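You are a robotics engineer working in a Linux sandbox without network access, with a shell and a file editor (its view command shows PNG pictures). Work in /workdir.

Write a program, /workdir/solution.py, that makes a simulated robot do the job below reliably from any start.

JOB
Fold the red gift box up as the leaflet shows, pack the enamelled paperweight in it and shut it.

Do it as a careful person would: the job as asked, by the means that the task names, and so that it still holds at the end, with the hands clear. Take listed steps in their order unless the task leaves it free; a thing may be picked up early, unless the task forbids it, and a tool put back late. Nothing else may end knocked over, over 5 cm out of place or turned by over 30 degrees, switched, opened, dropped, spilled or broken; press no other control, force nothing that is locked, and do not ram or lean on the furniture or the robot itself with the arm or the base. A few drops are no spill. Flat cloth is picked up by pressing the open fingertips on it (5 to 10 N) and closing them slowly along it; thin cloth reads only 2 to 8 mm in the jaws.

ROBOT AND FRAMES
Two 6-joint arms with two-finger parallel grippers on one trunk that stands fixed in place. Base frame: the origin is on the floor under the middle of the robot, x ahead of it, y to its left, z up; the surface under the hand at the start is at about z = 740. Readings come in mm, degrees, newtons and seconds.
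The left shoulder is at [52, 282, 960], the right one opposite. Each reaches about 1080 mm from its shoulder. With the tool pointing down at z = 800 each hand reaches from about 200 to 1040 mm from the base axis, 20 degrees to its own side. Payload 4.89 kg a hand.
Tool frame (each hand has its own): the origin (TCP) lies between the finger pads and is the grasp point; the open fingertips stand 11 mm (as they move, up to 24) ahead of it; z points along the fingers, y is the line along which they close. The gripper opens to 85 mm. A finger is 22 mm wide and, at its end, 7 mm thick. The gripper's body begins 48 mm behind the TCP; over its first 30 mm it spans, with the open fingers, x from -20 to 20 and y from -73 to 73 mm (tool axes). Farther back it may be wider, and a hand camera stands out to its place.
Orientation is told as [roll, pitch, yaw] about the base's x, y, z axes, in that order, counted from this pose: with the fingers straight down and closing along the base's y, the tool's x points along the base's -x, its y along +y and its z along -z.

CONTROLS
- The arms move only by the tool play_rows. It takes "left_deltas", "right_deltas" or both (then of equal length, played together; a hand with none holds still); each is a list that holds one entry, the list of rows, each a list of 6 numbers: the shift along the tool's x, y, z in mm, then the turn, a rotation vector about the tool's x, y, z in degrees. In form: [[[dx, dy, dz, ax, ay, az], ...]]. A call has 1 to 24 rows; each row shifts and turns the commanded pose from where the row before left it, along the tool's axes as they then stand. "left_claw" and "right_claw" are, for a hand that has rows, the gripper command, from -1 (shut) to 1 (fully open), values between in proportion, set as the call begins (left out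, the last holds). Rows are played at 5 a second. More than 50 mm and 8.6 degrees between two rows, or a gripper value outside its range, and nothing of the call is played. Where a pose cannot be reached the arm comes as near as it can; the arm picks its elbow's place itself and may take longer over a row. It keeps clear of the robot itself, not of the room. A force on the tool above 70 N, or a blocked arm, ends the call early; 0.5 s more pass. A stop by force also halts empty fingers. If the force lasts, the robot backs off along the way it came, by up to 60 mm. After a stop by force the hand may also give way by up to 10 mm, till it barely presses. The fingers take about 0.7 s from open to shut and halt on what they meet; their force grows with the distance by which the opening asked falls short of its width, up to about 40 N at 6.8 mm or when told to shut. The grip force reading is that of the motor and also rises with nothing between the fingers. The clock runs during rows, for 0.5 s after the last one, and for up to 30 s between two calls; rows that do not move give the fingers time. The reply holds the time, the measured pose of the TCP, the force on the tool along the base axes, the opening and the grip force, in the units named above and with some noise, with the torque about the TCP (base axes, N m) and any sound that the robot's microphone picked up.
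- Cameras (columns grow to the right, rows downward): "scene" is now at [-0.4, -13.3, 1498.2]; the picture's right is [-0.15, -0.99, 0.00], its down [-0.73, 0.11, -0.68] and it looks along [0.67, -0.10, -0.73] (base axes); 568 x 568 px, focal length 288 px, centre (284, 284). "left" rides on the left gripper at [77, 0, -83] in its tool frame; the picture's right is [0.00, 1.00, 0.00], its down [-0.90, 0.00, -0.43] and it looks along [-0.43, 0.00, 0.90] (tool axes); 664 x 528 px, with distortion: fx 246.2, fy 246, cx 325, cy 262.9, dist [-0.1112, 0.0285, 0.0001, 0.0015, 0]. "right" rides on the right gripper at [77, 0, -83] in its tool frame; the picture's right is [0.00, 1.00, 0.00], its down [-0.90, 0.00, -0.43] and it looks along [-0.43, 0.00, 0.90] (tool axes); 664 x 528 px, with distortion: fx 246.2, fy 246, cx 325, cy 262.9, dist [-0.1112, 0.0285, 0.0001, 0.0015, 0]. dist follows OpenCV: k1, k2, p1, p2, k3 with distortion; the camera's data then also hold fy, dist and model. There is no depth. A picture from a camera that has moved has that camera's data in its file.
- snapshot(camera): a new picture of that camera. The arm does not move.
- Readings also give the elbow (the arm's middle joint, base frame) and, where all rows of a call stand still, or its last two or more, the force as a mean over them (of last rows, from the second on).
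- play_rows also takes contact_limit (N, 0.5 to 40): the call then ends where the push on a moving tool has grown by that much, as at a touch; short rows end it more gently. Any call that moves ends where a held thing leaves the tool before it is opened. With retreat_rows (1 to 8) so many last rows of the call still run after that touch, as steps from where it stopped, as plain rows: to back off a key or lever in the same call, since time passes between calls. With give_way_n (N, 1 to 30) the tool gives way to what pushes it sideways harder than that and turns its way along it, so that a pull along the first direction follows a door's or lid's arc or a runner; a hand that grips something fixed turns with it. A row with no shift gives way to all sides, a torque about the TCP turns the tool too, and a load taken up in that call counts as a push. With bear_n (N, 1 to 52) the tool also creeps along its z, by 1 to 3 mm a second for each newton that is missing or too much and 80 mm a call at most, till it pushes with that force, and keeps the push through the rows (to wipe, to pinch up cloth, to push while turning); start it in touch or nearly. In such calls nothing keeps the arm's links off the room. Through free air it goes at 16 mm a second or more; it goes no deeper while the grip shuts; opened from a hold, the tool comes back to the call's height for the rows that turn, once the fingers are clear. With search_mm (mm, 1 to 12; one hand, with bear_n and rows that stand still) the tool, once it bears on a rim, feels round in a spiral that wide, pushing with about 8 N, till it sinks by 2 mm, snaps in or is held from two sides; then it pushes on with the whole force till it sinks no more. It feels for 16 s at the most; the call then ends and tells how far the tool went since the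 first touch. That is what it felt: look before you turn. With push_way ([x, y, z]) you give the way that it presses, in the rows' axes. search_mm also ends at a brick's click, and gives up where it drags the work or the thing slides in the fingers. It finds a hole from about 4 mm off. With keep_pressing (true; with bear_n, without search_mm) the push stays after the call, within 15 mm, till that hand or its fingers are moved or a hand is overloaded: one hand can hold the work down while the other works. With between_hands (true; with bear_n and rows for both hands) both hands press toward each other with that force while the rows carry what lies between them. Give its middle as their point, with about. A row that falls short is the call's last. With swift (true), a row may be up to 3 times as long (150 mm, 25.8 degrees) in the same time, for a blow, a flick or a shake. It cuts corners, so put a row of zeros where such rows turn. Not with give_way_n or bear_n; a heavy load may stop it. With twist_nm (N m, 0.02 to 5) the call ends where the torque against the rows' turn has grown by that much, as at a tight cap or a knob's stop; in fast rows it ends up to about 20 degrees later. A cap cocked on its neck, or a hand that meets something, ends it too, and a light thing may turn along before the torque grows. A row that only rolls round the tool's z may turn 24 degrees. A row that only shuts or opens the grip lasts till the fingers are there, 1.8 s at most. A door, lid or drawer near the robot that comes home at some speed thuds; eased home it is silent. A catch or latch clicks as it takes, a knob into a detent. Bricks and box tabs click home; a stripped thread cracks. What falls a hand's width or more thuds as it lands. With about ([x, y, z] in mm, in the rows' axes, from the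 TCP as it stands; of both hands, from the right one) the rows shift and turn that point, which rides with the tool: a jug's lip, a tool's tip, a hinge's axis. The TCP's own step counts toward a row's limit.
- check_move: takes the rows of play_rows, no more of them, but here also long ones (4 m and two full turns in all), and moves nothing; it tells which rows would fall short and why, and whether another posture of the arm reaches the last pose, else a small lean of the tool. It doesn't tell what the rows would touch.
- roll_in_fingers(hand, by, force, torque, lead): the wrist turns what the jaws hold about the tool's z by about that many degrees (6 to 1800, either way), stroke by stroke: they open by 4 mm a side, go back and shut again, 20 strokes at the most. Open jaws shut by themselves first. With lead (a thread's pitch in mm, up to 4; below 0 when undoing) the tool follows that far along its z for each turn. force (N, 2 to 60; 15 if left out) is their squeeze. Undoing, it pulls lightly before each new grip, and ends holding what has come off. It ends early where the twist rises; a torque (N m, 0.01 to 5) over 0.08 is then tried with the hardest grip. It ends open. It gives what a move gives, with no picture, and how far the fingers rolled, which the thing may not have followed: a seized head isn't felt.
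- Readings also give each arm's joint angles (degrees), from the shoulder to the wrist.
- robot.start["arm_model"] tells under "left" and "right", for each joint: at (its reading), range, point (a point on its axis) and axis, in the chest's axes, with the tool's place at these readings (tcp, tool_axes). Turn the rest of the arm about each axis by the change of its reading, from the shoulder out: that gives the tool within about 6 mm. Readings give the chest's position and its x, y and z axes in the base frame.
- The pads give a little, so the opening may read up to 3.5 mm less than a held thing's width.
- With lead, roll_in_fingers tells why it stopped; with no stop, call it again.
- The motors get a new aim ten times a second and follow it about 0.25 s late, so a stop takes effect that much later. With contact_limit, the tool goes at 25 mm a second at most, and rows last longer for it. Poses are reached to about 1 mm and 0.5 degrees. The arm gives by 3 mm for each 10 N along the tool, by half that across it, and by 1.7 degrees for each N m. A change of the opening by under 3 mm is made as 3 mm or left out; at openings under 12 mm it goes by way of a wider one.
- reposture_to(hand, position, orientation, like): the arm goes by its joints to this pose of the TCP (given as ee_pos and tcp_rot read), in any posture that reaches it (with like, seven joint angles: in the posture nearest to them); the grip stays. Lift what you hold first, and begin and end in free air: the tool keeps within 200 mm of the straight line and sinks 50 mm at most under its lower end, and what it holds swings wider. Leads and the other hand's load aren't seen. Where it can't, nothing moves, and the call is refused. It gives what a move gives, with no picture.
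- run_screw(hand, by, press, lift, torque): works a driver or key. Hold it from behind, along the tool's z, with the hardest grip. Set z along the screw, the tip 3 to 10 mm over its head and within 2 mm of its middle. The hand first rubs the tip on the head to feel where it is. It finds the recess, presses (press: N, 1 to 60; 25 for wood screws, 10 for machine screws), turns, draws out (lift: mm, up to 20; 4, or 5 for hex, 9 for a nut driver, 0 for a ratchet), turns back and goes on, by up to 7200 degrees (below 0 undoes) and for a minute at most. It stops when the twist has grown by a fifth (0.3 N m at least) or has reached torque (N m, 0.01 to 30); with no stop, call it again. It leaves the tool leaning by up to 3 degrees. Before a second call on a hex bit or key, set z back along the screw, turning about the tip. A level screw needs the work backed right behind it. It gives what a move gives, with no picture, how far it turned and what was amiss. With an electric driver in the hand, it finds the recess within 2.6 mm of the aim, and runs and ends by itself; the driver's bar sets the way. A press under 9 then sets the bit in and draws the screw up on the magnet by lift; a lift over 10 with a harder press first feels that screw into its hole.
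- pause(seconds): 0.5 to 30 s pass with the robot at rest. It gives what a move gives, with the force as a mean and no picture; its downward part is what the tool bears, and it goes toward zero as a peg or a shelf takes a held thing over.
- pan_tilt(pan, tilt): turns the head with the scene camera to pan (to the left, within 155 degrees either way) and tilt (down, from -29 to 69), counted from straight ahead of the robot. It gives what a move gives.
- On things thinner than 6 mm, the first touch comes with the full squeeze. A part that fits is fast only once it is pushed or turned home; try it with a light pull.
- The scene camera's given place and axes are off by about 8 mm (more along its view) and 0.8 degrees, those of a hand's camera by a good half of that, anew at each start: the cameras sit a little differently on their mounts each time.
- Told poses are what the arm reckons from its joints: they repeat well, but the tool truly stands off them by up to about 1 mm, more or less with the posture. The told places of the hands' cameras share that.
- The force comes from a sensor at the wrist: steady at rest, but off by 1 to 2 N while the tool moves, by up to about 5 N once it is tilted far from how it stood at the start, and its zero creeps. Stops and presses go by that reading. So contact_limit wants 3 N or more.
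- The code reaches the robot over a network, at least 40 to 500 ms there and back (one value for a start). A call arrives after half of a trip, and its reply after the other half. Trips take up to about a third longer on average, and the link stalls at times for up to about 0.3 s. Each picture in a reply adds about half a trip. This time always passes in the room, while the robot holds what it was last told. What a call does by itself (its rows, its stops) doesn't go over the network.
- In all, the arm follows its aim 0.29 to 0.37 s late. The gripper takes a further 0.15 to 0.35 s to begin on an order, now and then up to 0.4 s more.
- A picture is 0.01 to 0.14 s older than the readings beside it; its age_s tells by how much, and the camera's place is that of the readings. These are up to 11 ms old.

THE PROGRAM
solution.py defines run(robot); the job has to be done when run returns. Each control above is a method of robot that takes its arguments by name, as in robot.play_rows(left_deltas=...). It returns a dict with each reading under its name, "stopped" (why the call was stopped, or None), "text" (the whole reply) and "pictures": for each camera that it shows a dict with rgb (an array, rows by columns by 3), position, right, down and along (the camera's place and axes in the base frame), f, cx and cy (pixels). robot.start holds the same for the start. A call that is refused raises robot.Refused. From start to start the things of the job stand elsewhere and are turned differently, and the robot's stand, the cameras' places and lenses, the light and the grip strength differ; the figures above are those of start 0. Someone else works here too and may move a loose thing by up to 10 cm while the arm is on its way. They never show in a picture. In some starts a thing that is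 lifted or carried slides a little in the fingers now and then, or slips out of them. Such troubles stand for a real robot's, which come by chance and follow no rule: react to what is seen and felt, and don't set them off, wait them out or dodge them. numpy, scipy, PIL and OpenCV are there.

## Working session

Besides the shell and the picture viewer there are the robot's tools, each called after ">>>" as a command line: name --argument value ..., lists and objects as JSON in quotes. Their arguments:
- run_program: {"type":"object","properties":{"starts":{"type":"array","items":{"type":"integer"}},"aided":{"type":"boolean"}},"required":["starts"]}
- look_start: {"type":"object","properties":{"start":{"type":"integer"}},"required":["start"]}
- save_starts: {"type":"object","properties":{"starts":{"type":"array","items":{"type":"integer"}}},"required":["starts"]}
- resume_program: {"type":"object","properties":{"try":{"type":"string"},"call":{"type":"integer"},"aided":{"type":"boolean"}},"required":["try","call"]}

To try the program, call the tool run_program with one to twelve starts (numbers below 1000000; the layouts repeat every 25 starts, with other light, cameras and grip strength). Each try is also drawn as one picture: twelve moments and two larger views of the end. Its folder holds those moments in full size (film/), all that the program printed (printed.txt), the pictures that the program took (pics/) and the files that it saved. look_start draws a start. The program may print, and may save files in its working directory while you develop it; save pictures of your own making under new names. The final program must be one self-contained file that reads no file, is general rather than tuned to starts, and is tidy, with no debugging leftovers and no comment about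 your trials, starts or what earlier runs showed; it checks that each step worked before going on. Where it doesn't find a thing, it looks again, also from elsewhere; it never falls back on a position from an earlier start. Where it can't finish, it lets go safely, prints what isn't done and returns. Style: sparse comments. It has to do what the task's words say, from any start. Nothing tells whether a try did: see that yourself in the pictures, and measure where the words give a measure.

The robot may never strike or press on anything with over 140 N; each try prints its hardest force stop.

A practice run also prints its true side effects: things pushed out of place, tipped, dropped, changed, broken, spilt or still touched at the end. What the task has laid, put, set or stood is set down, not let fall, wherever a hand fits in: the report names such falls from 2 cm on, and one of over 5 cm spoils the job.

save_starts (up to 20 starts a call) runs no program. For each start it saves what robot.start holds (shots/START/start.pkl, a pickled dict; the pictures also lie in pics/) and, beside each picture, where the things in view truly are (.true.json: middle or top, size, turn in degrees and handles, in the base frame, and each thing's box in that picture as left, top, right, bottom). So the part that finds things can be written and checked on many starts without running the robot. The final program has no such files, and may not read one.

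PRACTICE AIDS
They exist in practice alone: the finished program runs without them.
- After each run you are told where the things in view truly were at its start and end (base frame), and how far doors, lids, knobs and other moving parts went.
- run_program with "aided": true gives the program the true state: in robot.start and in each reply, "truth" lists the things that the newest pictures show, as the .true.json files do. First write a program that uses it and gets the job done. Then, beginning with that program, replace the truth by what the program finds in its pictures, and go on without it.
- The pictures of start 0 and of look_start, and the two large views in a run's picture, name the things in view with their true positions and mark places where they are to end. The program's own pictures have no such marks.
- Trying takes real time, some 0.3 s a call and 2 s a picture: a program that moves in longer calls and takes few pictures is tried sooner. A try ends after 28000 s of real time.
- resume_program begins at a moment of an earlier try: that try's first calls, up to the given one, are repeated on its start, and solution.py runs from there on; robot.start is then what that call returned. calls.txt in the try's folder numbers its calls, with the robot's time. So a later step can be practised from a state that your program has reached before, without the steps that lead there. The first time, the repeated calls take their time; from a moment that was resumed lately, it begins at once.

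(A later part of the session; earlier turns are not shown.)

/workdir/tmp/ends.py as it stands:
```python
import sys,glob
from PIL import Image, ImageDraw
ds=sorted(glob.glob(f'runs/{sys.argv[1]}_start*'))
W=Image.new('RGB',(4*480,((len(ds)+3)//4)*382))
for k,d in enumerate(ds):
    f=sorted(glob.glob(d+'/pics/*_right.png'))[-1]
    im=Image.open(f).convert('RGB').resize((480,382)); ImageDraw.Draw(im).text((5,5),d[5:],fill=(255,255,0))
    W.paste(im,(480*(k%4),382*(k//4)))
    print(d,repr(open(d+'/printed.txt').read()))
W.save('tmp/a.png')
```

View /workdir/tmp/a.png

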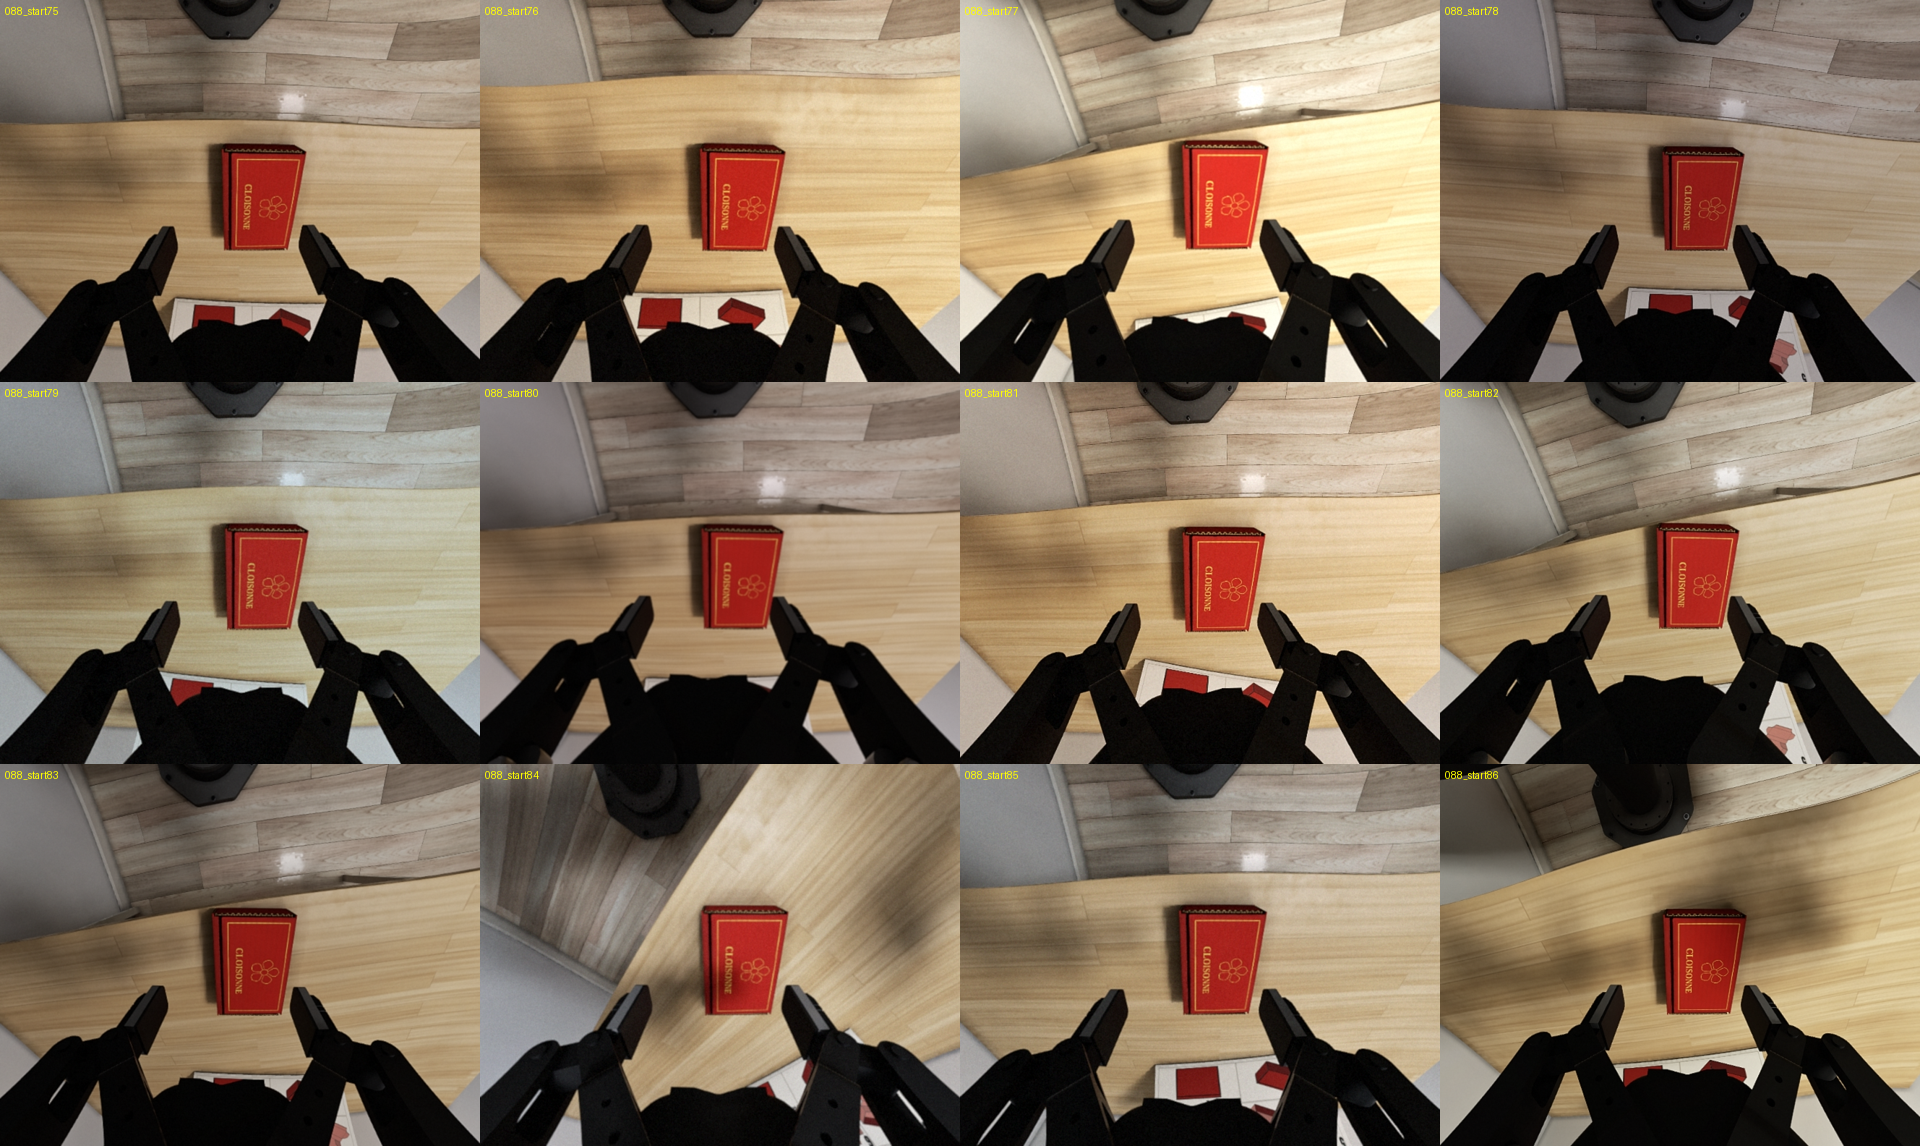

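>>> run_program --starts '[87,88,89,90,91,92,93,94,95,96,97,98]'

```text
start 87: the program ran to its end; ended at 829 s after 466 calls; force stops 0; side effects: none; picture: runs/089_start87/film.png
truly, at the start (base frame, mm): red gift box middle [392.0, 5.0, 741.0], turned 17.0 degrees; enamelled paperweight middle [424.0, -205.0, 751.0], turned -6.0 degrees; red gift box inside top [392.0, 6.0, 743.0], turned 17.0 degrees; box leaflet middle [702.0, 27.0, 873.0], turned -109.0 degrees; red gift box right side middle [500.0, 39.0, 741.0], turned to 0.0 degrees (shut 90.0, open 0.0); red gift box right back ear middle [477.0, 113.0, 741.0], turned to 0.0 degrees (shut 90.0, open 0.0); red gift box right front ear middle [524.0, -38.0, 741.0], turned to -0.0 degrees (shut 90.0, open 0.0); red gift box right lid wing middle [444.0, 182.0, 741.0], turned to 0.0 degrees (shut 90.0, open 0.0); red gift box back wall middle [369.0, 80.0, 741.0], turned to -0.0 degrees (shut 90.0, open 0.0); red gift box front wall middle [416.0, -70.0, 741.0], turned to -0.0 degrees (shut 90.0, open 0.0); red gift box lid middle [347.0, 149.0, 741.0], turned to -0.0 degrees (shut 90.0, open 0.0); red gift box wall top middle [423.0, -94.0, 741.0], turned to -0.0 degrees (shut 90.0, open 0.0); red gift box inner wall middle [430.0, -117.0, 741.0], turned to -0.0 degrees (shut 90.0, open 0.0); red gift box lid flap middle [327.0, 215.0, 741.0], turned to 0.0 degrees (shut 90.0, open 0.0); red gift box left side middle [284.0, -29.0, 741.0], turned to 0.0 degrees (shut 90.0, open 0.0); red gift box left back ear middle [261.0, 45.0, 741.0], turned to 0.0 degrees (shut 90.0, open 0.0)
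truly, at the end (base frame, mm): red gift box middle [472.0, 56.0, 741.0], turned -11.0 degrees; enamelled paperweight middle [471.0, 56.0, 754.0], turned -11.0 degrees; red gift box inside top [473.0, 57.0, 743.0], turned -11.0 degrees; red gift box left back ear middle [416.0, 121.0, 763.0], turned to 89.3 degrees (shut 90.0, open 0.0); red gift box back wall middle [483.0, 112.0, 763.0], turned to 87.0 degrees (shut 90.0, open 0.0); red gift box left lid wing middle [389.0, 76.0, 769.0], turned to 93.6 degrees (shut 90.0, open 0.0); red gift box lid middle [474.0, 63.0, 785.0], turned to 92.4 degrees (shut 90.0, open 0.0); red gift box right back ear middle [548.0, 95.0, 763.0], turned to 89.3 degrees (shut 90.0, open 0.0); red gift box left side middle [382.0, 73.0, 763.0], turned to 89.4 degrees (shut 90.0, open 0.0)
truly, parts that move: red gift box right side turns from 90 (shut) to 0 (open) degrees: 0 at the start, 0 to 147.3 on the way, 89.6 at the end; red gift box right back ear turns from 90 (shut) to 0 (open) degrees: 0 at the start, -31.2 to 156.8 on the way, 89.3 at the end; red gift box right front ear turns from 90 (shut) to 0 (open) degrees: -0 at the start, -31.3 to 156 on the way, 89.5 at the end; red gift box right lid wing turns from 90 (shut) to 0 (open) degrees: 0 at the start, 0 to 159.5 on the way, 90.8 at the end; red gift box back wall turns from 90 (shut) to 0 (open) degrees: -0 at the start, -0.1 to 90.6 on the way, 87 at the end; red gift box front wall turns from 90 (shut) to 0 (open) degrees: -0 at the start, -0 to 90.6 on the way, 89.3 at the end; red gift box lid turns from 90 (shut) to 0 (open) degrees: -0 at the start, -2.2 to 92.4 on the way, 92.4 at the end; red gift box wall top turns from 90 (shut) to 0 (open) degrees: -0 at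 the start, -0.6 to 98.2 on the way, 83.8 at the end

start 88: the program ran to its end; ended at 845 s after 450 calls; force stops 0; side effects: none; picture: runs/089_start88/film.png
truly, at the start (base frame, mm): red gift box middle [820.0, 10.0, 741.0], turned -164.0 degrees; enamelled paperweight middle [863.0, -276.0, 751.0], turned -15.0 degrees; red gift box inside top [821.0, 8.0, 743.0], turned -164.0 degrees; red gift box right front ear middle [690.0, 56.0, 741.0], turned to -0.0 degrees (shut 90.0, open 0.0); red gift box inner wall middle [786.0, 132.0, 741.0], turned to -0.0 degrees (shut 90.0, open 0.0); red gift box wall top middle [792.0, 109.0, 741.0], turned to -0.0 degrees (shut 90.0, open 0.0); red gift box right side middle [711.0, -21.0, 741.0], turned to 0.0 degrees (shut 90.0, open 0.0); red gift box front wall middle [799.0, 85.0, 741.0], turned to -0.0 degrees (shut 90.0, open 0.0); red gift box right lid wing middle [763.0, -166.0, 741.0], turned to 0.0 degrees (shut 90.0, open 0.0); red gift box right back ear middle [733.0, -96.0, 741.0], turned to 0.0 degrees (shut 90.0, open 0.0); red gift box left front ear middle [907.0, 117.0, 741.0], turned to -0.0 degrees (shut 90.0, open 0.0); red gift box back wall middle [841.0, -66.0, 741.0], turned to -0.0 degrees (shut 90.0, open 0.0); red gift box lid flap middle [880.0, -202.0, 741.0], turned to 0.0 degrees (shut 90.0, open 0.0); red gift box lid middle [861.0, -136.0, 741.0], turned to -0.0 degrees (shut 90.0, open 0.0); red gift box left side middle [929.0, 40.0, 741.0], turned to 0.0 degrees (shut 90.0, open 0.0)
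truly, at the end (base frame, mm): red gift box middle [733.0, 47.0, 741.0], turned -7.0 degrees; enamelled paperweight middle [738.0, 47.0, 754.0], turned -5.0 degrees; red gift box inside top [734.0, 48.0, 743.0], turned -7.0 degrees
truly, parts that move: red gift box right front ear turns from 90 (shut) to 0 (open) degrees: -0 at the start, -27.9 to 155.9 on the way, 89.5 at the end; red gift box inner wall turns from 90 (shut) to 0 (open) degrees: -0 at the start, -0.9 to 108.8 on the way, 96.9 at the end; red gift box wall top turns from 90 (shut) to 0 (open) degrees: -0 at the start, -0.6 to 98.4 on the way, 82 at the end; red gift box right side turns from 90 (shut) to 0 (open) degrees: 0 at the start, 0 to 146.4 on the way, 89 at the end; red gift box front wall turns from 90 (shut) to 0 (open) degrees: -0 at the start, -0 to 90.7 on the way, 89.4 at the end; red gift box right lid wing turns from 90 (shut) to 0 (open) degrees: 0 at the start, -0.3 to 149.8 on the way, 87.3 at the end; red gift box right back ear turns from 90 (shut) to 0 (open) degrees: 0 at the start, -27.9 to 157 on the way, 89.4 at the end; red gift box left front ear turns from 90 (shut) to 0 (open) degrees: -0 at the start, -27.1 to 159.2 on the way, 89.5 at the end

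start 89: the program ran to its end; ended at 786 s after 450 calls; force stops 0; side effects: none; picture: runs/089_start89/film.png
truly, at the start (base frame, mm): red gift box middle [763.0, 113.0, 741.0], turned 28.0 degrees; enamelled paperweight middle [794.0, -257.0, 751.0], turned -36.0 degrees; red gift box inside top [762.0, 115.0, 743.0], turned 28.0 degrees; red gift box lid flap middle [659.0, 307.0, 741.0], turned to 0.0 degrees (shut 90.0, open 0.0); red gift box lid middle [692.0, 247.0, 741.0], turned to -0.0 degrees (shut 90.0, open 0.0); red gift box left lid wing middle [600.0, 200.0, 741.0], turned to 0.0 degrees (shut 90.0, open 0.0); red gift box right lid wing middle [781.0, 297.0, 741.0], turned to 0.0 degrees (shut 90.0, open 0.0); red gift box back wall middle [726.0, 182.0, 741.0], turned to -0.0 degrees (shut 90.0, open 0.0); red gift box left back ear middle [627.0, 128.0, 741.0], turned to 0.0 degrees (shut 90.0, open 0.0); red gift box right back ear middle [826.0, 235.0, 741.0], turned to 0.0 degrees (shut 90.0, open 0.0); red gift box left front ear middle [701.0, -11.0, 741.0], turned to -0.0 degrees (shut 90.0, open 0.0); red gift box left side middle [663.0, 60.0, 741.0], turned to 0.0 degrees (shut 90.0, open 0.0); red gift box right side middle [863.0, 167.0, 741.0], turned to 0.0 degrees (shut 90.0, open 0.0); red gift box front wall middle [800.0, 44.0, 741.0], turned to -0.0 degrees (shut 90.0, open 0.0); red gift box right front ear middle [901.0, 96.0, 741.0], turned to -0.0 degrees (shut 90.0, open 0.0); red gift box wall top middle [812.0, 22.0, 741.0], turned to -0.0 degrees (shut 90.0, open 0.0)
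truly, at the end (base frame, mm): red gift box middle [675.0, 70.0, 741.0], turned 2.0 degrees; enamelled paperweight middle [675.0, 71.0, 754.0], turned 3.0 degrees; red gift box inside top [675.0, 71.0, 743.0], turned 2.0 degrees; red gift box left back ear middle [605.0, 120.0, 763.0], turned to 89.3 degrees (shut 90.0, open 0.0); red gift box left lid wing middle [588.0, 70.0, 769.0], turned to 92.5 degrees (shut 90.0, open 0.0); red gift box left side middle [583.0, 66.0, 763.0], turned to 89.9 degrees (shut 90.0, open 0.0); red gift box back wall middle [672.0, 127.0, 763.0], turned to 87.0 degrees (shut 90.0, open 0.0)
truly, parts that move: red gift box lid flap turns from 90 (shut) to 0 (open) degrees: 0 at the start, -6.6 to 112.4 on the way, 86.9 at the end; red gift box lid turns from 90 (shut) to 0 (open) degrees: -0 at the start, -2.7 to 92.4 on the way, 92.4 at the end; red gift box left lid wing turns from 90 (shut) to 0 (open) degrees: 0 at the start, -0.2 to 160.9 on the way, 92.5 at the end; red gift box right lid wing turns from 90 (shut) to 0 (open) degrees: 0 at the start, -0.2 to 156.6 on the way, 89.7 at the end; red gift box back wall turns from 90 (shut) to 0 (open) degrees: -0 at the start, -0.1 to 90.7 on the way, 87 at the end; red gift box left back ear turns from 90 (shut) to 0 (open) degrees: 0 at the start, -43.8 to 156.9 on the way, 89.3 at the end; red gift box right back ear turns from 90 (shut) to 0 (open) degrees: 0 at the start, -25.6 to 154.8 on the way, 89.4 at the end; red gift box left front ear turns from 90 (shut) to 0 (open) degrees: -0 at the start, -43.8 to 158.8 on the way, 89.5 at the end

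start 90: the program ran to its end; ended at 762 s after 439 calls; force stops 0; side effects: none; picture: runs/089_start90/film.png
truly, at the start (base frame, mm): red gift box middle [694.0, 14.0, 741.0], turned -112.0 degrees; enamelled paperweight middle [743.0, -237.0, 751.0], turned -82.0 degrees; red gift box inside top [696.0, 13.0, 743.0], turned -112.0 degrees; red gift box left front ear middle [661.0, 148.0, 741.0], turned to -0.0 degrees (shut 90.0, open 0.0); red gift box inner wall middle [576.0, 61.0, 741.0], turned to 0.0 degrees (shut 90.0, open 0.0); red gift box wall top middle [599.0, 52.0, 741.0], turned to -0.0 degrees (shut 90.0, open 0.0); red gift box front wall middle [622.0, 43.0, 741.0], turned to -0.0 degrees (shut 90.0, open 0.0); red gift box left side middle [736.0, 119.0, 741.0], turned to 0.0 degrees (shut 90.0, open 0.0); red gift box left back ear middle [808.0, 90.0, 741.0], turned to 0.0 degrees (shut 90.0, open 0.0); red gift box right front ear middle [578.0, -62.0, 741.0], turned to -0.0 degrees (shut 90.0, open 0.0); red gift box back wall middle [767.0, -15.0, 741.0], turned to -0.0 degrees (shut 90.0, open 0.0); red gift box right side middle [653.0, -91.0, 741.0], turned to 0.0 degrees (shut 90.0, open 0.0); red gift box left lid wing middle [875.0, 53.0, 741.0], turned to 0.0 degrees (shut 90.0, open 0.0); red gift box lid middle [835.0, -42.0, 741.0], turned to -0.0 degrees (shut 90.0, open 0.0); red gift box right back ear middle [725.0, -120.0, 741.0], turned to 0.0 degrees (shut 90.0, open 0.0); red gift box right lid wing middle [800.0, -138.0, 741.0], turned to 0.0 degrees (shut 90.0, open 0.0)
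truly, at the end (base frame, mm): red gift box middle [700.0, 17.0, 741.0], turned 4.0 degrees; enamelled paperweight middle [702.0, 19.0, 754.0], turned 5.0 degrees; red gift box inside top [700.0, 18.0, 743.0], turned 4.0 degrees
truly, parts that move: red gift box left front ear turns from 90 (shut) to 0 (open) degrees: -0 at the start, -28.8 to 155.6 on the way, 89.5 at the end; red gift box inner wall turns from 90 (shut) to 0 (open) degrees: 0 at the start, -0.8 to 109.3 on the way, 95.5 at the end; red gift box wall top turns from 90 (shut) to 0 (open) degrees: -0 at the start, -0.5 to 98.4 on the way, 83.5 at the end; red gift box front wall turns from 90 (shut) to 0 (open) degrees: -0 at the start, -0.1 to 90.7 on the way, 89.3 at the end; red gift box left side turns from 90 (shut) to 0 (open) degrees: 0 at the start, 0 to 146.7 on the way, 89.9 at the end; red gift box left back ear turns from 90 (shut) to 0 (open) degrees: 0 at the start, -28.7 to 156.1 on the way, 89.3 at the end; red gift box right front ear turns from 90 (shut) to 0 (open) degrees: -0 at the start, -38.2 to 158 on the way, 89.5 at the end; red gift box back wall turns from 90 (shut) to 0 (open) degrees: -0 at the start, -0.2 to 91.5 on the way, 86.9 at the end

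start 91: the program ran to its end; ended at 831 s after 464 calls; force stops 0; side effects: none; picture: runs/089_start91/film.png
truly, at the start (base frame, mm): red gift box middle [815.0, 126.0, 741.0], turned 56.0 degrees; enamelled paperweight middle [882.0, -200.0, 751.0], turned 125.0 degrees; red gift box inside top [813.0, 127.0, 743.0], turned 56.0 degrees; red gift box lid flap middle [632.0, 248.0, 741.0], turned to 0.0 degrees (shut 90.0, open 0.0); red gift box lid middle [689.0, 210.0, 741.0], turned to -0.0 degrees (shut 90.0, open 0.0); red gift box right lid wing middle [743.0, 297.0, 741.0], turned to 0.0 degrees (shut 90.0, open 0.0); red gift box left lid wing middle [630.0, 126.0, 741.0], turned to 0.0 degrees (shut 90.0, open 0.0); red gift box left side middle [752.0, 32.0, 741.0], turned to 0.0 degrees (shut 90.0, open 0.0); red gift box left back ear middle [688.0, 75.0, 741.0], turned to 0.0 degrees (shut 90.0, open 0.0); red gift box back wall middle [750.0, 170.0, 741.0], turned to -0.0 degrees (shut 90.0, open 0.0); red gift box left front ear middle [819.0, -12.0, 741.0], turned to -0.0 degrees (shut 90.0, open 0.0); red gift box right back ear middle [812.0, 263.0, 741.0], turned to 0.0 degrees (shut 90.0, open 0.0); red gift box right side middle [877.0, 221.0, 741.0], turned to 0.0 degrees (shut 90.0, open 0.0)
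truly, at the end (base frame, mm): red gift box middle [730.0, 48.0, 741.0], turned -13.0 degrees; enamelled paperweight middle [728.0, 49.0, 754.0], turned 168.0 degrees; red gift box inside top [730.0, 50.0, 743.0], turned -13.0 degrees
truly, parts that move: red gift box lid flap turns from 90 (shut) to 0 (open) degrees: 0 at the start, -7.7 to 102.4 on the way, 86.9 at the end; red gift box lid turns from 90 (shut) to 0 (open) degrees: -0 at the start, -2 to 92.5 on the way, 92.5 at the end; red gift box right lid wing turns from 90 (shut) to 0 (open) degrees: 0 at the start, 0 to 159.8 on the way, 92.1 at the end; red gift box left lid wing turns from 90 (shut) to 0 (open) degrees: 0 at the start, -0.2 to 158.4 on the way, 91.6 at the end; red gift box left side turns from 90 (shut) to 0 (open) degrees: 0 at the start, 0 to 146.4 on the way, 89.9 at the end; red gift box left back ear turns from 90 (shut) to 0 (open) degrees: 0 at the start, -27.9 to 157.7 on the way, 89.3 at the end; red gift box back wall turns from 90 (shut) to 0 (open) degrees: -0 at the start, -0.6 to 91.5 on the way, 87 at the end; red gift box left front ear turns from 90 (shut) to 0 (open) degrees: -0 at the start, -27.9 to 159.4 on the way, 89.5 at the end

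start 92: the program ran to its end; ended at 860 s after 510 calls; force stops 0; side effects: none; picture: runs/089_start92/film.png
truly, at the start (base frame, mm): red gift box middle [361.0, 124.0, 741.0], turned -38.0 degrees; enamelled paperweight middle [399.0, -149.0, 751.0], turned 18.0 degrees; red gift box inside top [362.0, 125.0, 743.0], turned -38.0 degrees; red gift box lid flap middle [497.0, 296.0, 741.0], turned to 0.0 degrees (shut 90.0, open 0.0); box leaflet middle [703.0, 72.0, 873.0], turned -75.0 degrees; red gift box right front ear middle [399.0, -9.0, 741.0], turned to -0.0 degrees (shut 90.0, open 0.0); red gift box right lid wing middle [536.0, 181.0, 741.0], turned to 0.0 degrees (shut 90.0, open 0.0); red gift box right side middle [449.0, 54.0, 741.0], turned to 0.0 degrees (shut 90.0, open 0.0); red gift box lid middle [455.0, 243.0, 741.0], turned to -0.0 degrees (shut 90.0, open 0.0); red gift box right back ear middle [497.0, 115.0, 741.0], turned to 0.0 degrees (shut 90.0, open 0.0); red gift box left lid wing middle [376.0, 308.0, 741.0], turned to 0.0 degrees (shut 90.0, open 0.0); red gift box back wall middle [409.0, 185.0, 741.0], turned to -0.0 degrees (shut 90.0, open 0.0); red gift box front wall middle [312.0, 63.0, 741.0], turned to -0.0 degrees (shut 90.0, open 0.0); red gift box wall top middle [297.0, 43.0, 741.0], turned to -0.0 degrees (shut 90.0, open 0.0); red gift box inner wall middle [281.0, 24.0, 741.0], turned to -0.0 degrees (shut 90.0, open 0.0)
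truly, at the end (base frame, mm): red gift box middle [471.0, 337.0, 741.0], turned -2.0 degrees; enamelled paperweight middle [470.0, 336.0, 754.0], turned -1.0 degrees; red gift box inside top [471.0, 338.0, 743.0], turned -2.0 degrees; red gift box lid middle [471.0, 344.0, 785.0], turned to 92.2 degrees (shut 90.0, open 0.0); red gift box wall top middle [469.0, 283.0, 785.0], turned to 84.5 degrees (shut 90.0, open 0.0); red gift box left lid wing middle [385.0, 345.0, 770.0], turned to 91.4 degrees (shut 90.0, open 0.0); red gift box left back ear middle [406.0, 393.0, 763.0], turned to 89.3 degrees (shut 90.0, open 0.0); red gift box back wall middle [473.0, 394.0, 763.0], turned to 87.0 degrees (shut 90.0, open 0.0); red gift box left side middle [380.0, 340.0, 763.0], turned to 89.8 degrees (shut 90.0, open 0.0); red gift box lid flap middle [469.0, 291.0, 769.0], turned to 87.1 degrees (shut 90.0, open 0.0); red gift box left front ear middle [405.0, 286.0, 763.0], turned to 89.5 degrees (shut 90.0, open 0.0); red gift box inner wall middle [469.0, 287.0, 764.0], turned to 94.6 degrees (shut 90.0, open 0.0); red gift box front wall middle [469.0, 280.0, 763.0], turned to 89.3 degrees (shut 90.0, open 0.0); red gift box right back ear middle [540.0, 387.0, 763.0], turned to 89.3 degrees (shut 90.0, open 0.0); red gift box right lid wing middle [558.0, 338.0, 770.0], turned to 91.6 degrees (shut 90.0, open 0.0); red gift box right side middle [563.0, 333.0, 763.0], turned to 89.6 degrees (shut 90.0, open 0.0)
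truly, parts that move: red gift box lid flap turns from 90 (shut) to 0 (open) degrees: 0 at the start, -1.7 to 112.3 on the way, 87.1 at the end; red gift box right front ear turns from 90 (shut) to 0 (open) degrees: -0 at the start, -26.9 to 158.8 on the way, 89.5 at the end; red gift box right lid wing turns from 90 (shut) to 0 (open) degrees: 0 at the start, -0.1 to 158.4 on the way, 91.6 at the end; red gift box right side turns from 90 (shut) to 0 (open) degrees: 0 at the start, 0 to 145.6 on the way, 89.6 at the end; red gift box lid turns from 90 (shut) to 0 (open) degrees: -0 at the start, -1.9 to 92.3 on the way, 92.2 at the end; red gift box right back ear turns from 90 (shut) to 0 (open) degrees: 0 at the start, -26.9 to 158.8 on the way, 89.3 at the end; red gift box left lid wing turns from 90 (shut) to 0 (open) degrees: 0 at the start, -0.5 to 158.2 on the way, 91.4 at the end; red gift box back wall turns from 90 (shut) to 0 (open) degrees: -0 at the start, -0.1 to 90.7 on the way, 87 at the end

start 93: the program ran to its end; ended at 745 s after 448 calls; force stops 0; side effects: none; picture: runs/089_start93/film.png
truly, at the start (base frame, mm): red gift box middle [446.0, 128.0, 741.0], turned -37.0 degrees; enamelled paperweight middle [544.0, -141.0, 751.0], turned -38.0 degrees; red gift box inside top [447.0, 130.0, 743.0], turned -37.0 degrees; red gift box lid flap middle [578.0, 304.0, 741.0], turned to 0.0 degrees (shut 90.0, open 0.0); red gift box lid middle [537.0, 249.0, 741.0], turned to -0.0 degrees (shut 90.0, open 0.0); red gift box right lid wing middle [620.0, 190.0, 741.0], turned to 0.0 degrees (shut 90.0, open 0.0); red gift box left lid wing middle [456.0, 313.0, 741.0], turned to 0.0 degrees (shut 90.0, open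 0.0); red gift box back wall middle [493.0, 191.0, 741.0], turned to -0.0 degrees (shut 90.0, open 0.0); box leaflet middle [822.0, 110.0, 873.0], turned -102.0 degrees; red gift box right front ear middle [488.0, -4.0, 741.0], turned to -0.0 degrees (shut 90.0, open 0.0); red gift box right back ear middle [583.0, 122.0, 741.0], turned to 0.0 degrees (shut 90.0, open 0.0); red gift box left back ear middle [402.0, 258.0, 741.0], turned to 0.0 degrees (shut 90.0, open 0.0); red gift box right side middle [537.0, 60.0, 741.0], turned to 0.0 degrees (shut 90.0, open 0.0); red gift box left side middle [356.0, 196.0, 741.0], turned to 0.0 degrees (shut 90.0, open 0.0); red gift box front wall middle [399.0, 66.0, 741.0], turned to -0.0 degrees (shut 90.0, open 0.0)
truly, at the end (base frame, mm): red gift box middle [530.0, 151.0, 741.0], turned 2.0 degrees; enamelled paperweight middle [531.0, 152.0, 754.0], turned 3.0 degrees; red gift box inside top [530.0, 152.0, 743.0], turned 2.0 degrees; red gift box left back ear middle [461.0, 202.0, 763.0], turned to 89.3 degrees (shut 90.0, open 0.0); red gift box back wall middle [528.0, 208.0, 763.0], turned to 87.0 degrees (shut 90.0, open 0.0); red gift box lid middle [530.0, 158.0, 785.0], turned to 92.2 degrees (shut 90.0, open 0.0); red gift box left lid wing middle [443.0, 152.0, 770.0], turned to 91.2 degrees (shut 90.0, open 0.0); red gift box left side middle [439.0, 147.0, 763.0], turned to 90.0 degrees (shut 90.0, open 0.0); red gift box right back ear middle [595.0, 207.0, 763.0], turned to 89.3 degrees (shut 90.0, open 0.0); red gift box wall top middle [532.0, 97.0, 785.0], turned to 82.9 degrees (shut 90.0, open 0.0); red gift box right lid wing middle [618.0, 159.0, 770.0], turned to 87.3 degrees (shut 90.0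, open 0.0); red gift box lid flap middle [532.0, 106.0, 769.0], turned to 87.1 degrees (shut 90.0, open 0.0); red gift box left front ear middle [468.0, 95.0, 763.0], turned to 89.5 degrees (shut 90.0, open 0.0); red gift box inner wall middle [532.0, 101.0, 764.0], turned to 96.1 degrees (shut 90.0, open 0.0); red gift box right side middle [622.0, 154.0, 763.0], turned to 89.3 degrees (shut 90.0, open 0.0); red gift box front wall middle [532.0, 94.0, 763.0], turned to 89.3 degrees (shut 90.0, open 0.0)
truly, parts that move: red gift box lid flap turns from 90 (shut) to 0 (open) degrees: 0 at the start, -6.6 to 105.7 on the way, 87.1 at the end; red gift box lid turns from 90 (shut) to 0 (open) degrees: -0 at the start, -2.6 to 92.2 on the way, 92.2 at the end; red gift box right lid wing turns from 90 (shut) to 0 (open) degrees: 0 at the start, 0 to 149.6 on the way, 87.3 at the end; red gift box left lid wing turns from 90 (shut) to 0 (open) degrees: 0 at the start, -0.1 to 159.3 on the way, 91.2 at the end; red gift box back wall turns from 90 (shut) to 0 (open) degrees: -0 at the start, -0.1 to 91.6 on the way, 87 at the end; red gift box right front ear turns from 90 (shut) to 0 (open) degrees: -0 at the start, -27.9 to 154 on the way, 89.5 at the end; red gift box right back ear turns from 90 (shut) to 0 (open) degrees: 0 at the start, -27.9 to 157.5 on the way, 89.3 at the end; red gift box left back ear turns from 90 (shut) to 0 (open) degrees: 0 at the start, -42.8 to 157 on the way, 89.3 at the end

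start 94: the program ran to its end; ended at 896 s after 456 calls; force stops 0; side effects: none; picture: runs/089_start94/film.png
truly, at the start (base frame, mm): red gift box middle [794.0, -18.0, 741.0], turned -52.0 degrees; enamelled paperweight middle [849.0, -283.0, 751.0], turned -122.0 degrees; red gift box inside top [795.0, -17.0, 743.0], turned -52.0 degrees; red gift box left back ear middle [787.0, 119.0, 741.0], turned to 0.0 degrees (shut 90.0, open 0.0); red gift box left side middle [725.0, 72.0, 741.0], turned to 0.0 degrees (shut 90.0, open 0.0); red gift box left lid wing middle [853.0, 157.0, 741.0], turned to 0.0 degrees (shut 90.0, open 0.0); red gift box left front ear middle [661.0, 22.0, 741.0], turned to -0.0 degrees (shut 90.0, open 0.0); red gift box back wall middle [856.0, 29.0, 741.0], turned to -0.0 degrees (shut 90.0, open 0.0); red gift box lid middle [914.0, 74.0, 741.0], turned to -0.0 degrees (shut 90.0, open 0.0); red gift box lid flap middle [968.0, 116.0, 741.0], turned to 0.0 degrees (shut 90.0, open 0.0); red gift box front wall middle [732.0, -66.0, 741.0], turned to -0.0 degrees (shut 90.0, open 0.0); red gift box wall top middle [712.0, -81.0, 741.0], turned to -0.0 degrees (shut 90.0, open 0.0); red gift box inner wall middle [693.0, -96.0, 741.0], turned to -0.0 degrees (shut 90.0, open 0.0)
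truly, at the end (base frame, mm): red gift box middle [700.0, 57.0, 741.0], turned -4.0 degrees; enamelled paperweight middle [700.0, 58.0, 754.0], turned 177.0 degrees; red gift box inside top [700.0, 59.0, 743.0], turned -4.0 degrees; red gift box left back ear middle [636.0, 115.0, 763.0], turned to 89.3 degrees (shut 90.0, open 0.0)
truly, parts that move: red gift box left back ear turns from 90 (shut) to 0 (open) degrees: 0 at the start, -27.9 to 157 on the way, 89.3 at the end; red gift box left side turns from 90 (shut) to 0 (open) degrees: 0 at the start, 0 to 146.5 on the way, 89.9 at the end; red gift box left lid wing turns from 90 (shut) to 0 (open) degrees: 0 at the start, 0 to 160.2 on the way, 91.7 at the end; red gift box left front ear turns from 90 (shut) to 0 (open) degrees: -0 at the start, -27.9 to 158 on the way, 89.5 at the end; red gift box back wall turns from 90 (shut) to 0 (open) degrees: -0 at the start, -0.2 to 90.8 on the way, 86.9 at the end; red gift box lid turns from 90 (shut) to 0 (open) degrees: -0 at the start, -0.6 to 91.6 on the way, 91.6 at the end; red gift box lid flap turns from 90 (shut) to 0 (open) degrees: 0 at the start, -3.7 to 105.6 on the way, 87.6 at the end; red gift box front wall turns from 90 (shut) to 0 (open) degrees: -0 at the start, -0.1 to 90.7 on the way, 89.4 at the end

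start 95: the program ran to its end; ended at 855 s after 530 calls; force stops 0; side effects: none; picture: runs/089_start95/film.png
truly, at the start (base frame, mm): red gift box middle [745.0, 104.0, 741.0], turned -21.0 degrees; enamelled paperweight middle [791.0, -202.0, 751.0], turned 82.0 degrees; red gift box inside top [746.0, 106.0, 743.0], turned -21.0 degrees; red gift box left side middle [640.0, 145.0, 741.0], turned to 0.0 degrees (shut 90.0, open 0.0); red gift box left back ear middle [668.0, 218.0, 741.0], turned to 0.0 degrees (shut 90.0, open 0.0); red gift box left front ear middle [611.0, 70.0, 741.0], turned to -0.0 degrees (shut 90.0, open 0.0); red gift box left lid wing middle [705.0, 285.0, 741.0], turned to 0.0 degrees (shut 90.0, open 0.0); red gift box back wall middle [774.0, 177.0, 741.0], turned to -0.0 degrees (shut 90.0, open 0.0); red gift box front wall middle [717.0, 31.0, 741.0], turned to -0.0 degrees (shut 90.0, open 0.0); red gift box wall top middle [708.0, 8.0, 741.0], turned to -0.0 degrees (shut 90.0, open 0.0); red gift box lid middle [800.0, 245.0, 741.0], turned to -0.0 degrees (shut 90.0, open 0.0); red gift box inner wall middle [699.0, -15.0, 741.0], turned to -0.0 degrees (shut 90.0, open 0.0); red gift box lid flap middle [825.0, 309.0, 741.0], turned to 0.0 degrees (shut 90.0, open 0.0); red gift box right side middle [851.0, 63.0, 741.0], turned to 0.0 degrees (shut 90.0, open 0.0); red gift box right back ear middle [879.0, 136.0, 741.0], turned to 0.0 degrees (shut 90.0, open 0.0); red gift box right front ear middle [822.0, -11.0, 741.0], turned to -0.0 degrees (shut 90.0, open 0.0)
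truly, at the end (base frame, mm): red gift box middle [675.0, 62.0, 741.0], turned 3.0 degrees; enamelled paperweight middle [676.0, 63.0, 754.0], turned 3.0 degrees; red gift box inside top [675.0, 64.0, 743.0], turned 3.0 degrees; red gift box left back ear middle [605.0, 113.0, 763.0], turned to 89.3 degrees (shut 90.0, open 0.0); red gift box left lid wing middle [589.0, 63.0, 769.0], turned to 94.1 degrees (shut 90.0, open 0.0)
truly, parts that move: red gift box left side turns from 90 (shut) to 0 (open) degrees: 0 at the start, 0 to 147.4 on the way, 89.8 at the end; red gift box left back ear turns from 90 (shut) to 0 (open) degrees: 0 at the start, -32 to 157.4 on the way, 89.3 at the end; red gift box left front ear turns from 90 (shut) to 0 (open) degrees: -0 at the start, -32 to 156.1 on the way, 89.5 at the end; red gift box left lid wing turns from 90 (shut) to 0 (open) degrees: 0 at the start, -0.5 to 163.7 on the way, 94.1 at the end; red gift box back wall turns from 90 (shut) to 0 (open) degrees: -0 at the start, -0.4 to 91.1 on the way, 87 at the end; red gift box front wall turns from 90 (shut) to 0 (open) degrees: -0 at the start, -0 to 90.7 on the way, 89.3 at the end; red gift box wall top turns from 90 (shut) to 0 (open) degrees: -0 at the start, -0.5 to 98.4 on the way, 83.1 at the end; red gift box lid turns from 90 (shut) to 0 (open) degrees: -0 at the start, -4 to 92.5 on the way, 92.5 at the end
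pack: stopped in row 9 (right hand): the held thing left the tool; the commanded pose is now the measured one
pack: stopped in row 8 (right hand): the held thing left the tool; the commanded pose is now the measured one
pack: the paperweight slipped out

start 96: the program ran to its end; ended at 857 s after 455 calls; force stops 0; side effects: none; picture: runs/089_start96/film.png
truly, at the start (base frame, mm): red gift box middle [860.0, 49.0, 741.0], turned 129.0 degrees; enamelled paperweight middle [837.0, -332.0, 751.0], turned 128.0 degrees; red gift box inside top [859.0, 48.0, 743.0], turned 129.0 degrees; red gift box right side middle [789.0, 137.0, 741.0], turned to 0.0 degrees (shut 90.0, open 0.0); red gift box right front ear middle [852.0, 188.0, 741.0], turned to -0.0 degrees (shut 90.0, open 0.0); red gift box right back ear middle [729.0, 88.0, 741.0], turned to 0.0 degrees (shut 90.0, open 0.0); red gift box right lid wing middle [676.0, 32.0, 741.0], turned to 0.0 degrees (shut 90.0, open 0.0); red gift box front wall middle [921.0, 99.0, 741.0], turned to -0.0 degrees (shut 90.0, open 0.0); red gift box wall top middle [940.0, 114.0, 741.0], turned to -0.0 degrees (shut 90.0, open 0.0); red gift box inner wall middle [959.0, 130.0, 741.0], turned to -0.0 degrees (shut 90.0, open 0.0); red gift box back wall middle [799.0, 0.0, 741.0], turned to -0.0 degrees (shut 90.0, open 0.0)
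truly, at the end (base frame, mm): red gift box middle [734.0, 29.0, 741.0], turned -3.0 degrees; enamelled paperweight middle [734.0, 30.0, 754.0], turned 177.0 degrees; red gift box inside top [734.0, 31.0, 743.0], turned -3.0 degrees
truly, parts that move: red gift box right side turns from 90 (shut) to 0 (open) degrees: 0 at the start, 0 to 150.1 on the way, 90.2 at the end; red gift box right front ear turns from 90 (shut) to 0 (open) degrees: -0 at the start, -43.3 to 158.5 on the way, 89.6 at the end; red gift box right back ear turns from 90 (shut) to 0 (open) degrees: 0 at the start, -43.3 to 156.3 on the way, 89.3 at the end; red gift box right lid wing turns from 90 (shut) to 0 (open) degrees: 0 at the start, -0.3 to 154.3 on the way, 89.5 at the end; red gift box front wall turns from 90 (shut) to 0 (open) degrees: -0 at the start, -0.2 to 90.7 on the way, 89.3 at the end; red gift box wall top turns from 90 (shut) to 0 (open) degrees: -0 at the start, -0.6 to 98.5 on the way, 84.3 at the end; red gift box inner wall turns from 90 (shut) to 0 (open) degrees: -0 at the start, -0.3 to 108 on the way, 94.7 at the end; red gift box back wall turns from 90 (shut) to 0 (open) degrees: -0 at the start, -0.2 to 90.8 on the way, 87 at the end

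start 97: the program ran to its end; ended at 787 s after 448 calls; force stops 0; side effects: none; picture: runs/089_start97/film.png
truly, at the start (base frame, mm): red gift box middle [743.0, -82.0, 741.0], turned -174.0 degrees; enamelled paperweight middle [684.0, -392.0, 751.0], turned 135.0 degrees; red gift box inside top [743.0, -83.0, 743.0], turned -174.0 degrees; red gift box right front ear middle [622.0, -14.0, 741.0], turned to -0.0 degrees (shut 90.0, open 0.0); red gift box right lid wing middle [658.0, -246.0, 741.0], turned to 0.0 degrees (shut 90.0, open 0.0); red gift box right side middle [631.0, -94.0, 741.0], turned to 0.0 degrees (shut 90.0, open 0.0); red gift box right back ear middle [639.0, -171.0, 741.0], turned to 0.0 degrees (shut 90.0, open 0.0); red gift box inner wall middle [730.0, 45.0, 741.0], turned to -0.0 degrees (shut 90.0, open 0.0); red gift box wall top middle [732.0, 21.0, 741.0], turned to -0.0 degrees (shut 90.0, open 0.0); red gift box front wall middle [735.0, -4.0, 741.0], turned to -0.0 degrees (shut 90.0, open 0.0); red gift box lid flap middle [767.0, -300.0, 741.0], turned to 0.0 degrees (shut 90.0, open 0.0); red gift box lid middle [759.0, -232.0, 741.0], turned to -0.0 degrees (shut 90.0, open 0.0); red gift box back wall middle [752.0, -160.0, 741.0], turned to -0.0 degrees (shut 90.0, open 0.0); red gift box left front ear middle [847.0, 10.0, 741.0], turned to -0.0 degrees (shut 90.0, open 0.0); red gift box left side middle [856.0, -70.0, 741.0], turned to 0.0 degrees (shut 90.0, open 0.0)
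truly, at the end (base frame, mm): red gift box middle [683.0, -35.0, 741.0], turned 2.0 degrees; enamelled paperweight middle [684.0, -35.0, 754.0], turned -177.0 degrees; red gift box inside top [683.0, -33.0, 743.0], turned 2.0 degrees; red gift box left front ear middle [621.0, -90.0, 763.0], turned to 89.5 degrees (shut 90.0, open 0.0)
truly, parts that move: red gift box right front ear turns from 90 (shut) to 0 (open) degrees: -0 at the start, -27.9 to 155.8 on the way, 89.5 at the end; red gift box right lid wing turns from 90 (shut) to 0 (open) degrees: 0 at the start, -0.2 to 155.3 on the way, 89.6 at the end; red gift box right side turns from 90 (shut) to 0 (open) degrees: 0 at the start, 0 to 146.3 on the way, 88.9 at the end; red gift box right back ear turns from 90 (shut) to 0 (open) degrees: 0 at the start, -27.9 to 155.6 on the way, 89.4 at the end; red gift box inner wall turns from 90 (shut) to 0 (open) degrees: -0 at the start, -0.9 to 108.9 on the way, 96.5 at the end; red gift box wall top turns from 90 (shut) to 0 (open) degrees: -0 at the start, -0.5 to 98.6 on the way, 82.4 at the end; red gift box front wall turns from 90 (shut) to 0 (open) degrees: -0 at the start, -0.1 to 90.7 on the way, 89.3 at the end; red gift box lid flap turns from 90 (shut) to 0 (open) degrees: 0 at the start, -4.5 to 107.5 on the way, 87.2 at the end
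pack: stopped in row 13 (right hand): the held thing left the tool; the commanded pose is now the measured one

start 98: the program ran to its end; ended at 773 s after 452 calls; force stops 0; side effects: none; picture: runs/089_start98/film.png
truly, at the start (base frame, mm): red gift box middle [753.0, 86.0, 741.0], turned 33.0 degrees; enamelled paperweight middle [682.0, -225.0, 751.0], turned -107.0 degrees; red gift box inside top [752.0, 88.0, 743.0], turned 33.0 degrees; red gift box left lid wing middle [583.0, 159.0, 741.0], turned to 0.0 degrees (shut 90.0, open 0.0); red gift box lid middle [670.0, 213.0, 741.0], turned to -0.0 degrees (shut 90.0, open 0.0); red gift box left back ear middle [616.0, 90.0, 741.0], turned to 0.0 degrees (shut 90.0, open 0.0); red gift box lid flap middle [633.0, 271.0, 741.0], turned to 0.0 degrees (shut 90.0, open 0.0); red gift box back wall middle [710.0, 152.0, 741.0], turned to -0.0 degrees (shut 90.0, open 0.0); red gift box left side middle [658.0, 25.0, 741.0], turned to 0.0 degrees (shut 90.0, open 0.0); red gift box right lid wing middle [755.0, 271.0, 741.0], turned to 0.0 degrees (shut 90.0, open 0.0); red gift box right back ear middle [805.0, 213.0, 741.0], turned to 0.0 degrees (shut 90.0, open 0.0); red gift box left front ear middle [702.0, -43.0, 741.0], turned to -0.0 degrees (shut 90.0, open 0.0); red gift box right side middle [848.0, 148.0, 741.0], turned to 0.0 degrees (shut 90.0, open 0.0); red gift box front wall middle [795.0, 21.0, 741.0], turned to -0.0 degrees (shut 90.0, open 0.0); red gift box wall top middle [809.0, 0.0, 741.0], turned to -0.0 degrees (shut 90.0, open 0.0); red gift box inner wall middle [822.0, -21.0, 741.0], turned to -0.0 degrees (shut 90.0, open 0.0)
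truly, at the end (base frame, mm): red gift box middle [682.0, 48.0, 741.0], turned -1.0 degrees; enamelled paperweight middle [681.0, 48.0, 754.0], turned 180.0 degrees; red gift box inside top [682.0, 50.0, 743.0], turned -1.0 degrees; red gift box left back ear middle [615.0, 103.0, 763.0], turned to 89.3 degrees (shut 90.0, open 0.0)
truly, parts that move: red gift box left lid wing turns from 90 (shut) to 0 (open) degrees: 0 at the start, 0 to 160.3 on the way, 92.5 at the end; red gift box lid turns from 90 (shut) to 0 (open) degrees: -0 at the start, -2.6 to 92.6 on the way, 92.6 at the end; red gift box left back ear turns from 90 (shut) to 0 (open) degrees: 0 at the start, -34.2 to 156.8 on the way, 89.3 at the end; red gift box lid flap turns from 90 (shut) to 0 (open) degrees: 0 at the start, -4.5 to 108 on the way, 86.8 at the end; red gift box back wall turns from 90 (shut) to 0 (open) degrees: -0 at the start, -0.1 to 90.6 on the way, 87 at the end; red gift box left side turns from 90 (shut) to 0 (open) degrees: 0 at the start, 0 to 147.9 on the way, 90.1 at the end; red gift box right lid wing turns from 90 (shut) to 0 (open) degrees: 0 at the start, -0.1 to 159.5 on the way, 92.1 at the end; red gift box right back ear turns from 90 (shut) to 0 (open) degrees: 0 at the start, -26.2 to 155.9 on the way, 89.3 at the end
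```

```bash
cd /workdir && python3 tmp/ends.py 089; grep -n "def pack" -A95 src/f_job.py
```

```text
runs/089_start87 ''
runs/089_start88 ''
runs/089_start89 ''
runs/089_start90 ''
runs/089_start91 ''
runs/089_start92 ''
runs/089_start93 ''
runs/089_start94 ''
runs/089_start95 'pack: stopped in row 9 (right hand): the held thing left the tool; the commanded pose is now the measured one\npack: stopped in row 8 (right hand): the held thing left the tool; the commanded pose is now the measured one\npack: the paperweight slipped out\n'
runs/089_start96 ''
runs/089_start97 'pack: stopped in row 13 (right hand): the held thing left the tool; the commanded pose is now the measured one\n'
runs/089_start98 ''
554:    def pack(self, task):
555-        """Lay the paperweight before the box, look at both again, then lift it in."""
556-        moved = None
557-        for _ in range(9):
558-            weight, moved = moved or self.seek_weight(), None
559-            ends = self.box.local(weight.world([[65, 0, 0], [-65, 0, 0]]))[:, :2]
560-            (x, y), flat = ends.mean(0), weight.lie != 'on edge'
561-            if flat and (np.abs(ends - [0, 5]) < [78, 22]).all():
562-                return
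563-            if not flat and self.floor_at(weight) > TABLE and y < -24:
564-                self.draw_off_wall(weight)
565-                continue
566-            if self.floor_at(weight) > TABLE or (flat and (np.abs(ends - [0, -135]) < [160, 35]).all()):
567-                goal = self.box.child(0, 1, 0)
568-            elif abs(x) < 110 and -100 < y < 0:
569-                self.carry(self.box.child(0, 130 + y, 0), ENDS)
570-                continue
571-            else:
572-                goal = max((self.box.child(x, -140, 0) for x in (0, 30, 60)),
573-                           key=lambda place: min(self.table.support(place.origin), self.table.clearance(place.origin) - 30, 50))
574-            hand, grip, flip = choose_grip(weight, goal)
575-            seen = self.home_in(hand, weight, grip)
576-            if seen and seen.gap(weight) < 40:
577-                self.shift_weight(hand, grip, seen, goal, flip)
578-            else:
579-                moved = seen
580-        raise Trouble('the paperweight does not come to lie in the box')
581-
582-    def draw_off_wall(self, weight):
583-        """No finger fits between the front wall and a paperweight on edge against it; a fingertip on top draws it in."""
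584-        arms, above = self.arms, at_height(weight.pose(0, 0, 0, 180), 50)
585-        arms.move(RIGHT, at_height(above, self.height), opening=0)
586-        arms.descend(RIGHT, above)
587-        arms.move(RIGHT, at_height(above, 43), step=2, rest=1)
588-        arms.move(RIGHT, at_height(above, 44) + np.r_[self.box.axes @ [0, 32, 0], 0, 0, 0], step=4, contact_limit=20)
589-
590-    def home_in(self, hand, weight, grip):
591-        """Come down on the paperweight look by look, as long as it stays; returns where it was last seen."""
592-        arms, seen = self.arms, weight
593-        self.step_aside(OTHER[hand], weight, gap=350)
594-        arms.rise(hand, self.height)
595-        arms.move(hand, within_reach(hand, at_height(weight.pose(*grip), self.height)))
596-        for height in (HOVER, 60, 45):
597-            arms.settle(hand, at_height(seen.pose(*grip), max(height, 41 + grip[2])), opening=75)
598-            seen.origin[2] = self.floor_at(seen)
599-            seen = find_weight(self.view(hand), self.table, seen, 130, self.dropped)
600-            if not seen or seen.gap(weight) >= 40:
601-                break
602-        return seen
603-
604-    def pick(self, hand, weight, grip):
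605-        arms = self.arms
606-        width = 22 if weight.lie == 'on edge' else 42
607-        arms.move(hand, at_height(weight.pose(*grip), 48), opening=width + 22, rest=1)
608-        arms.descend(hand, weight.pose(*grip), careful_from=48)
609-        arms.grip(hand, 0)
610-        if abs(arms.width(hand) - width) > 5:
611-            arms.grip(hand, width + 22)
612-            raise Trouble('the fingers missed the paperweight')
613-
614-    def shift_weight(self, hand, grip, weight, goal, flip):
615-        """Carry the paperweight just above the table, and higher only across the front wall."""
616-        arms = self.arms
617-        self.pick(hand, weight, grip)
618-        # One that has rolled off the front wall stands with its enamel away from it.
619-        enamel = (weight.lie == 'on edge') * (1 if weight.origin[2] > TABLE else -1)
620-        goal, opening = goal.child(0, 22 * enamel, flip), arms.width(hand) + 14
621-        goal.origin[2] = self.floor_at(goal)
622-        start, end = weight.pose(*grip), goal.pose(*grip)
623-        (x, y, _), (x2, y2, _) = self.box.local([weight.origin, goal.origin])
624-        if goal.origin[2] > weight.origin[2]:
625-            way = [(x, y, 12)] * 2 + [(x2, -104, 12)] + [(x2, -100, 47)] * 2 + [(x2, -88, 51)] * 2 + [(x2, -15, 51), (x2, y2, 38)]
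626-        else:
627-            way = [(x, y, 12), (x, min(y, y2), 12), (x2, y2, 12)]
628-        way = [np.r_[self.box.world(np.add(spot, [0, 0, grip[2]])), (start if k < 2 else end)[3:]] for k, spot in enumerate(way)]
629-        try:
630-            arms.move(hand, *way, step=20, carrying=True)
631-            self.lower(hand, end[2])
632-        except Trouble:
633-            self.dropped = True
634-            if arms.width(hand) > 15:
635-                nearest = np.argmin([np.linalg.norm((pose - arms.aim[hand])[:2]) for pose in way[::-1]])
636-                arms.move(hand, *way[::-1][nearest:], step=20, carrying=True)
637-                self.lower(hand, start[2])
638-            raise
639-        finally:
640-            arms.grip(hand, opening)
641-        if enamel:
642-            top = end + [0, 0, 31, 0, 0, 0]
643-            arms.move(hand, top, top, top - np.r_[self.box.axes @ [0, 42 * enamel, 0], 0, 0, 0], step=8, rest=2)
644-        arms.rise(hand, 110)
645-
646-    def lower(self, hand, z):
647-        arms = self.arms
648-        for limit in (4, 6, 8):
649-            if arms.width(hand) < 15:
```

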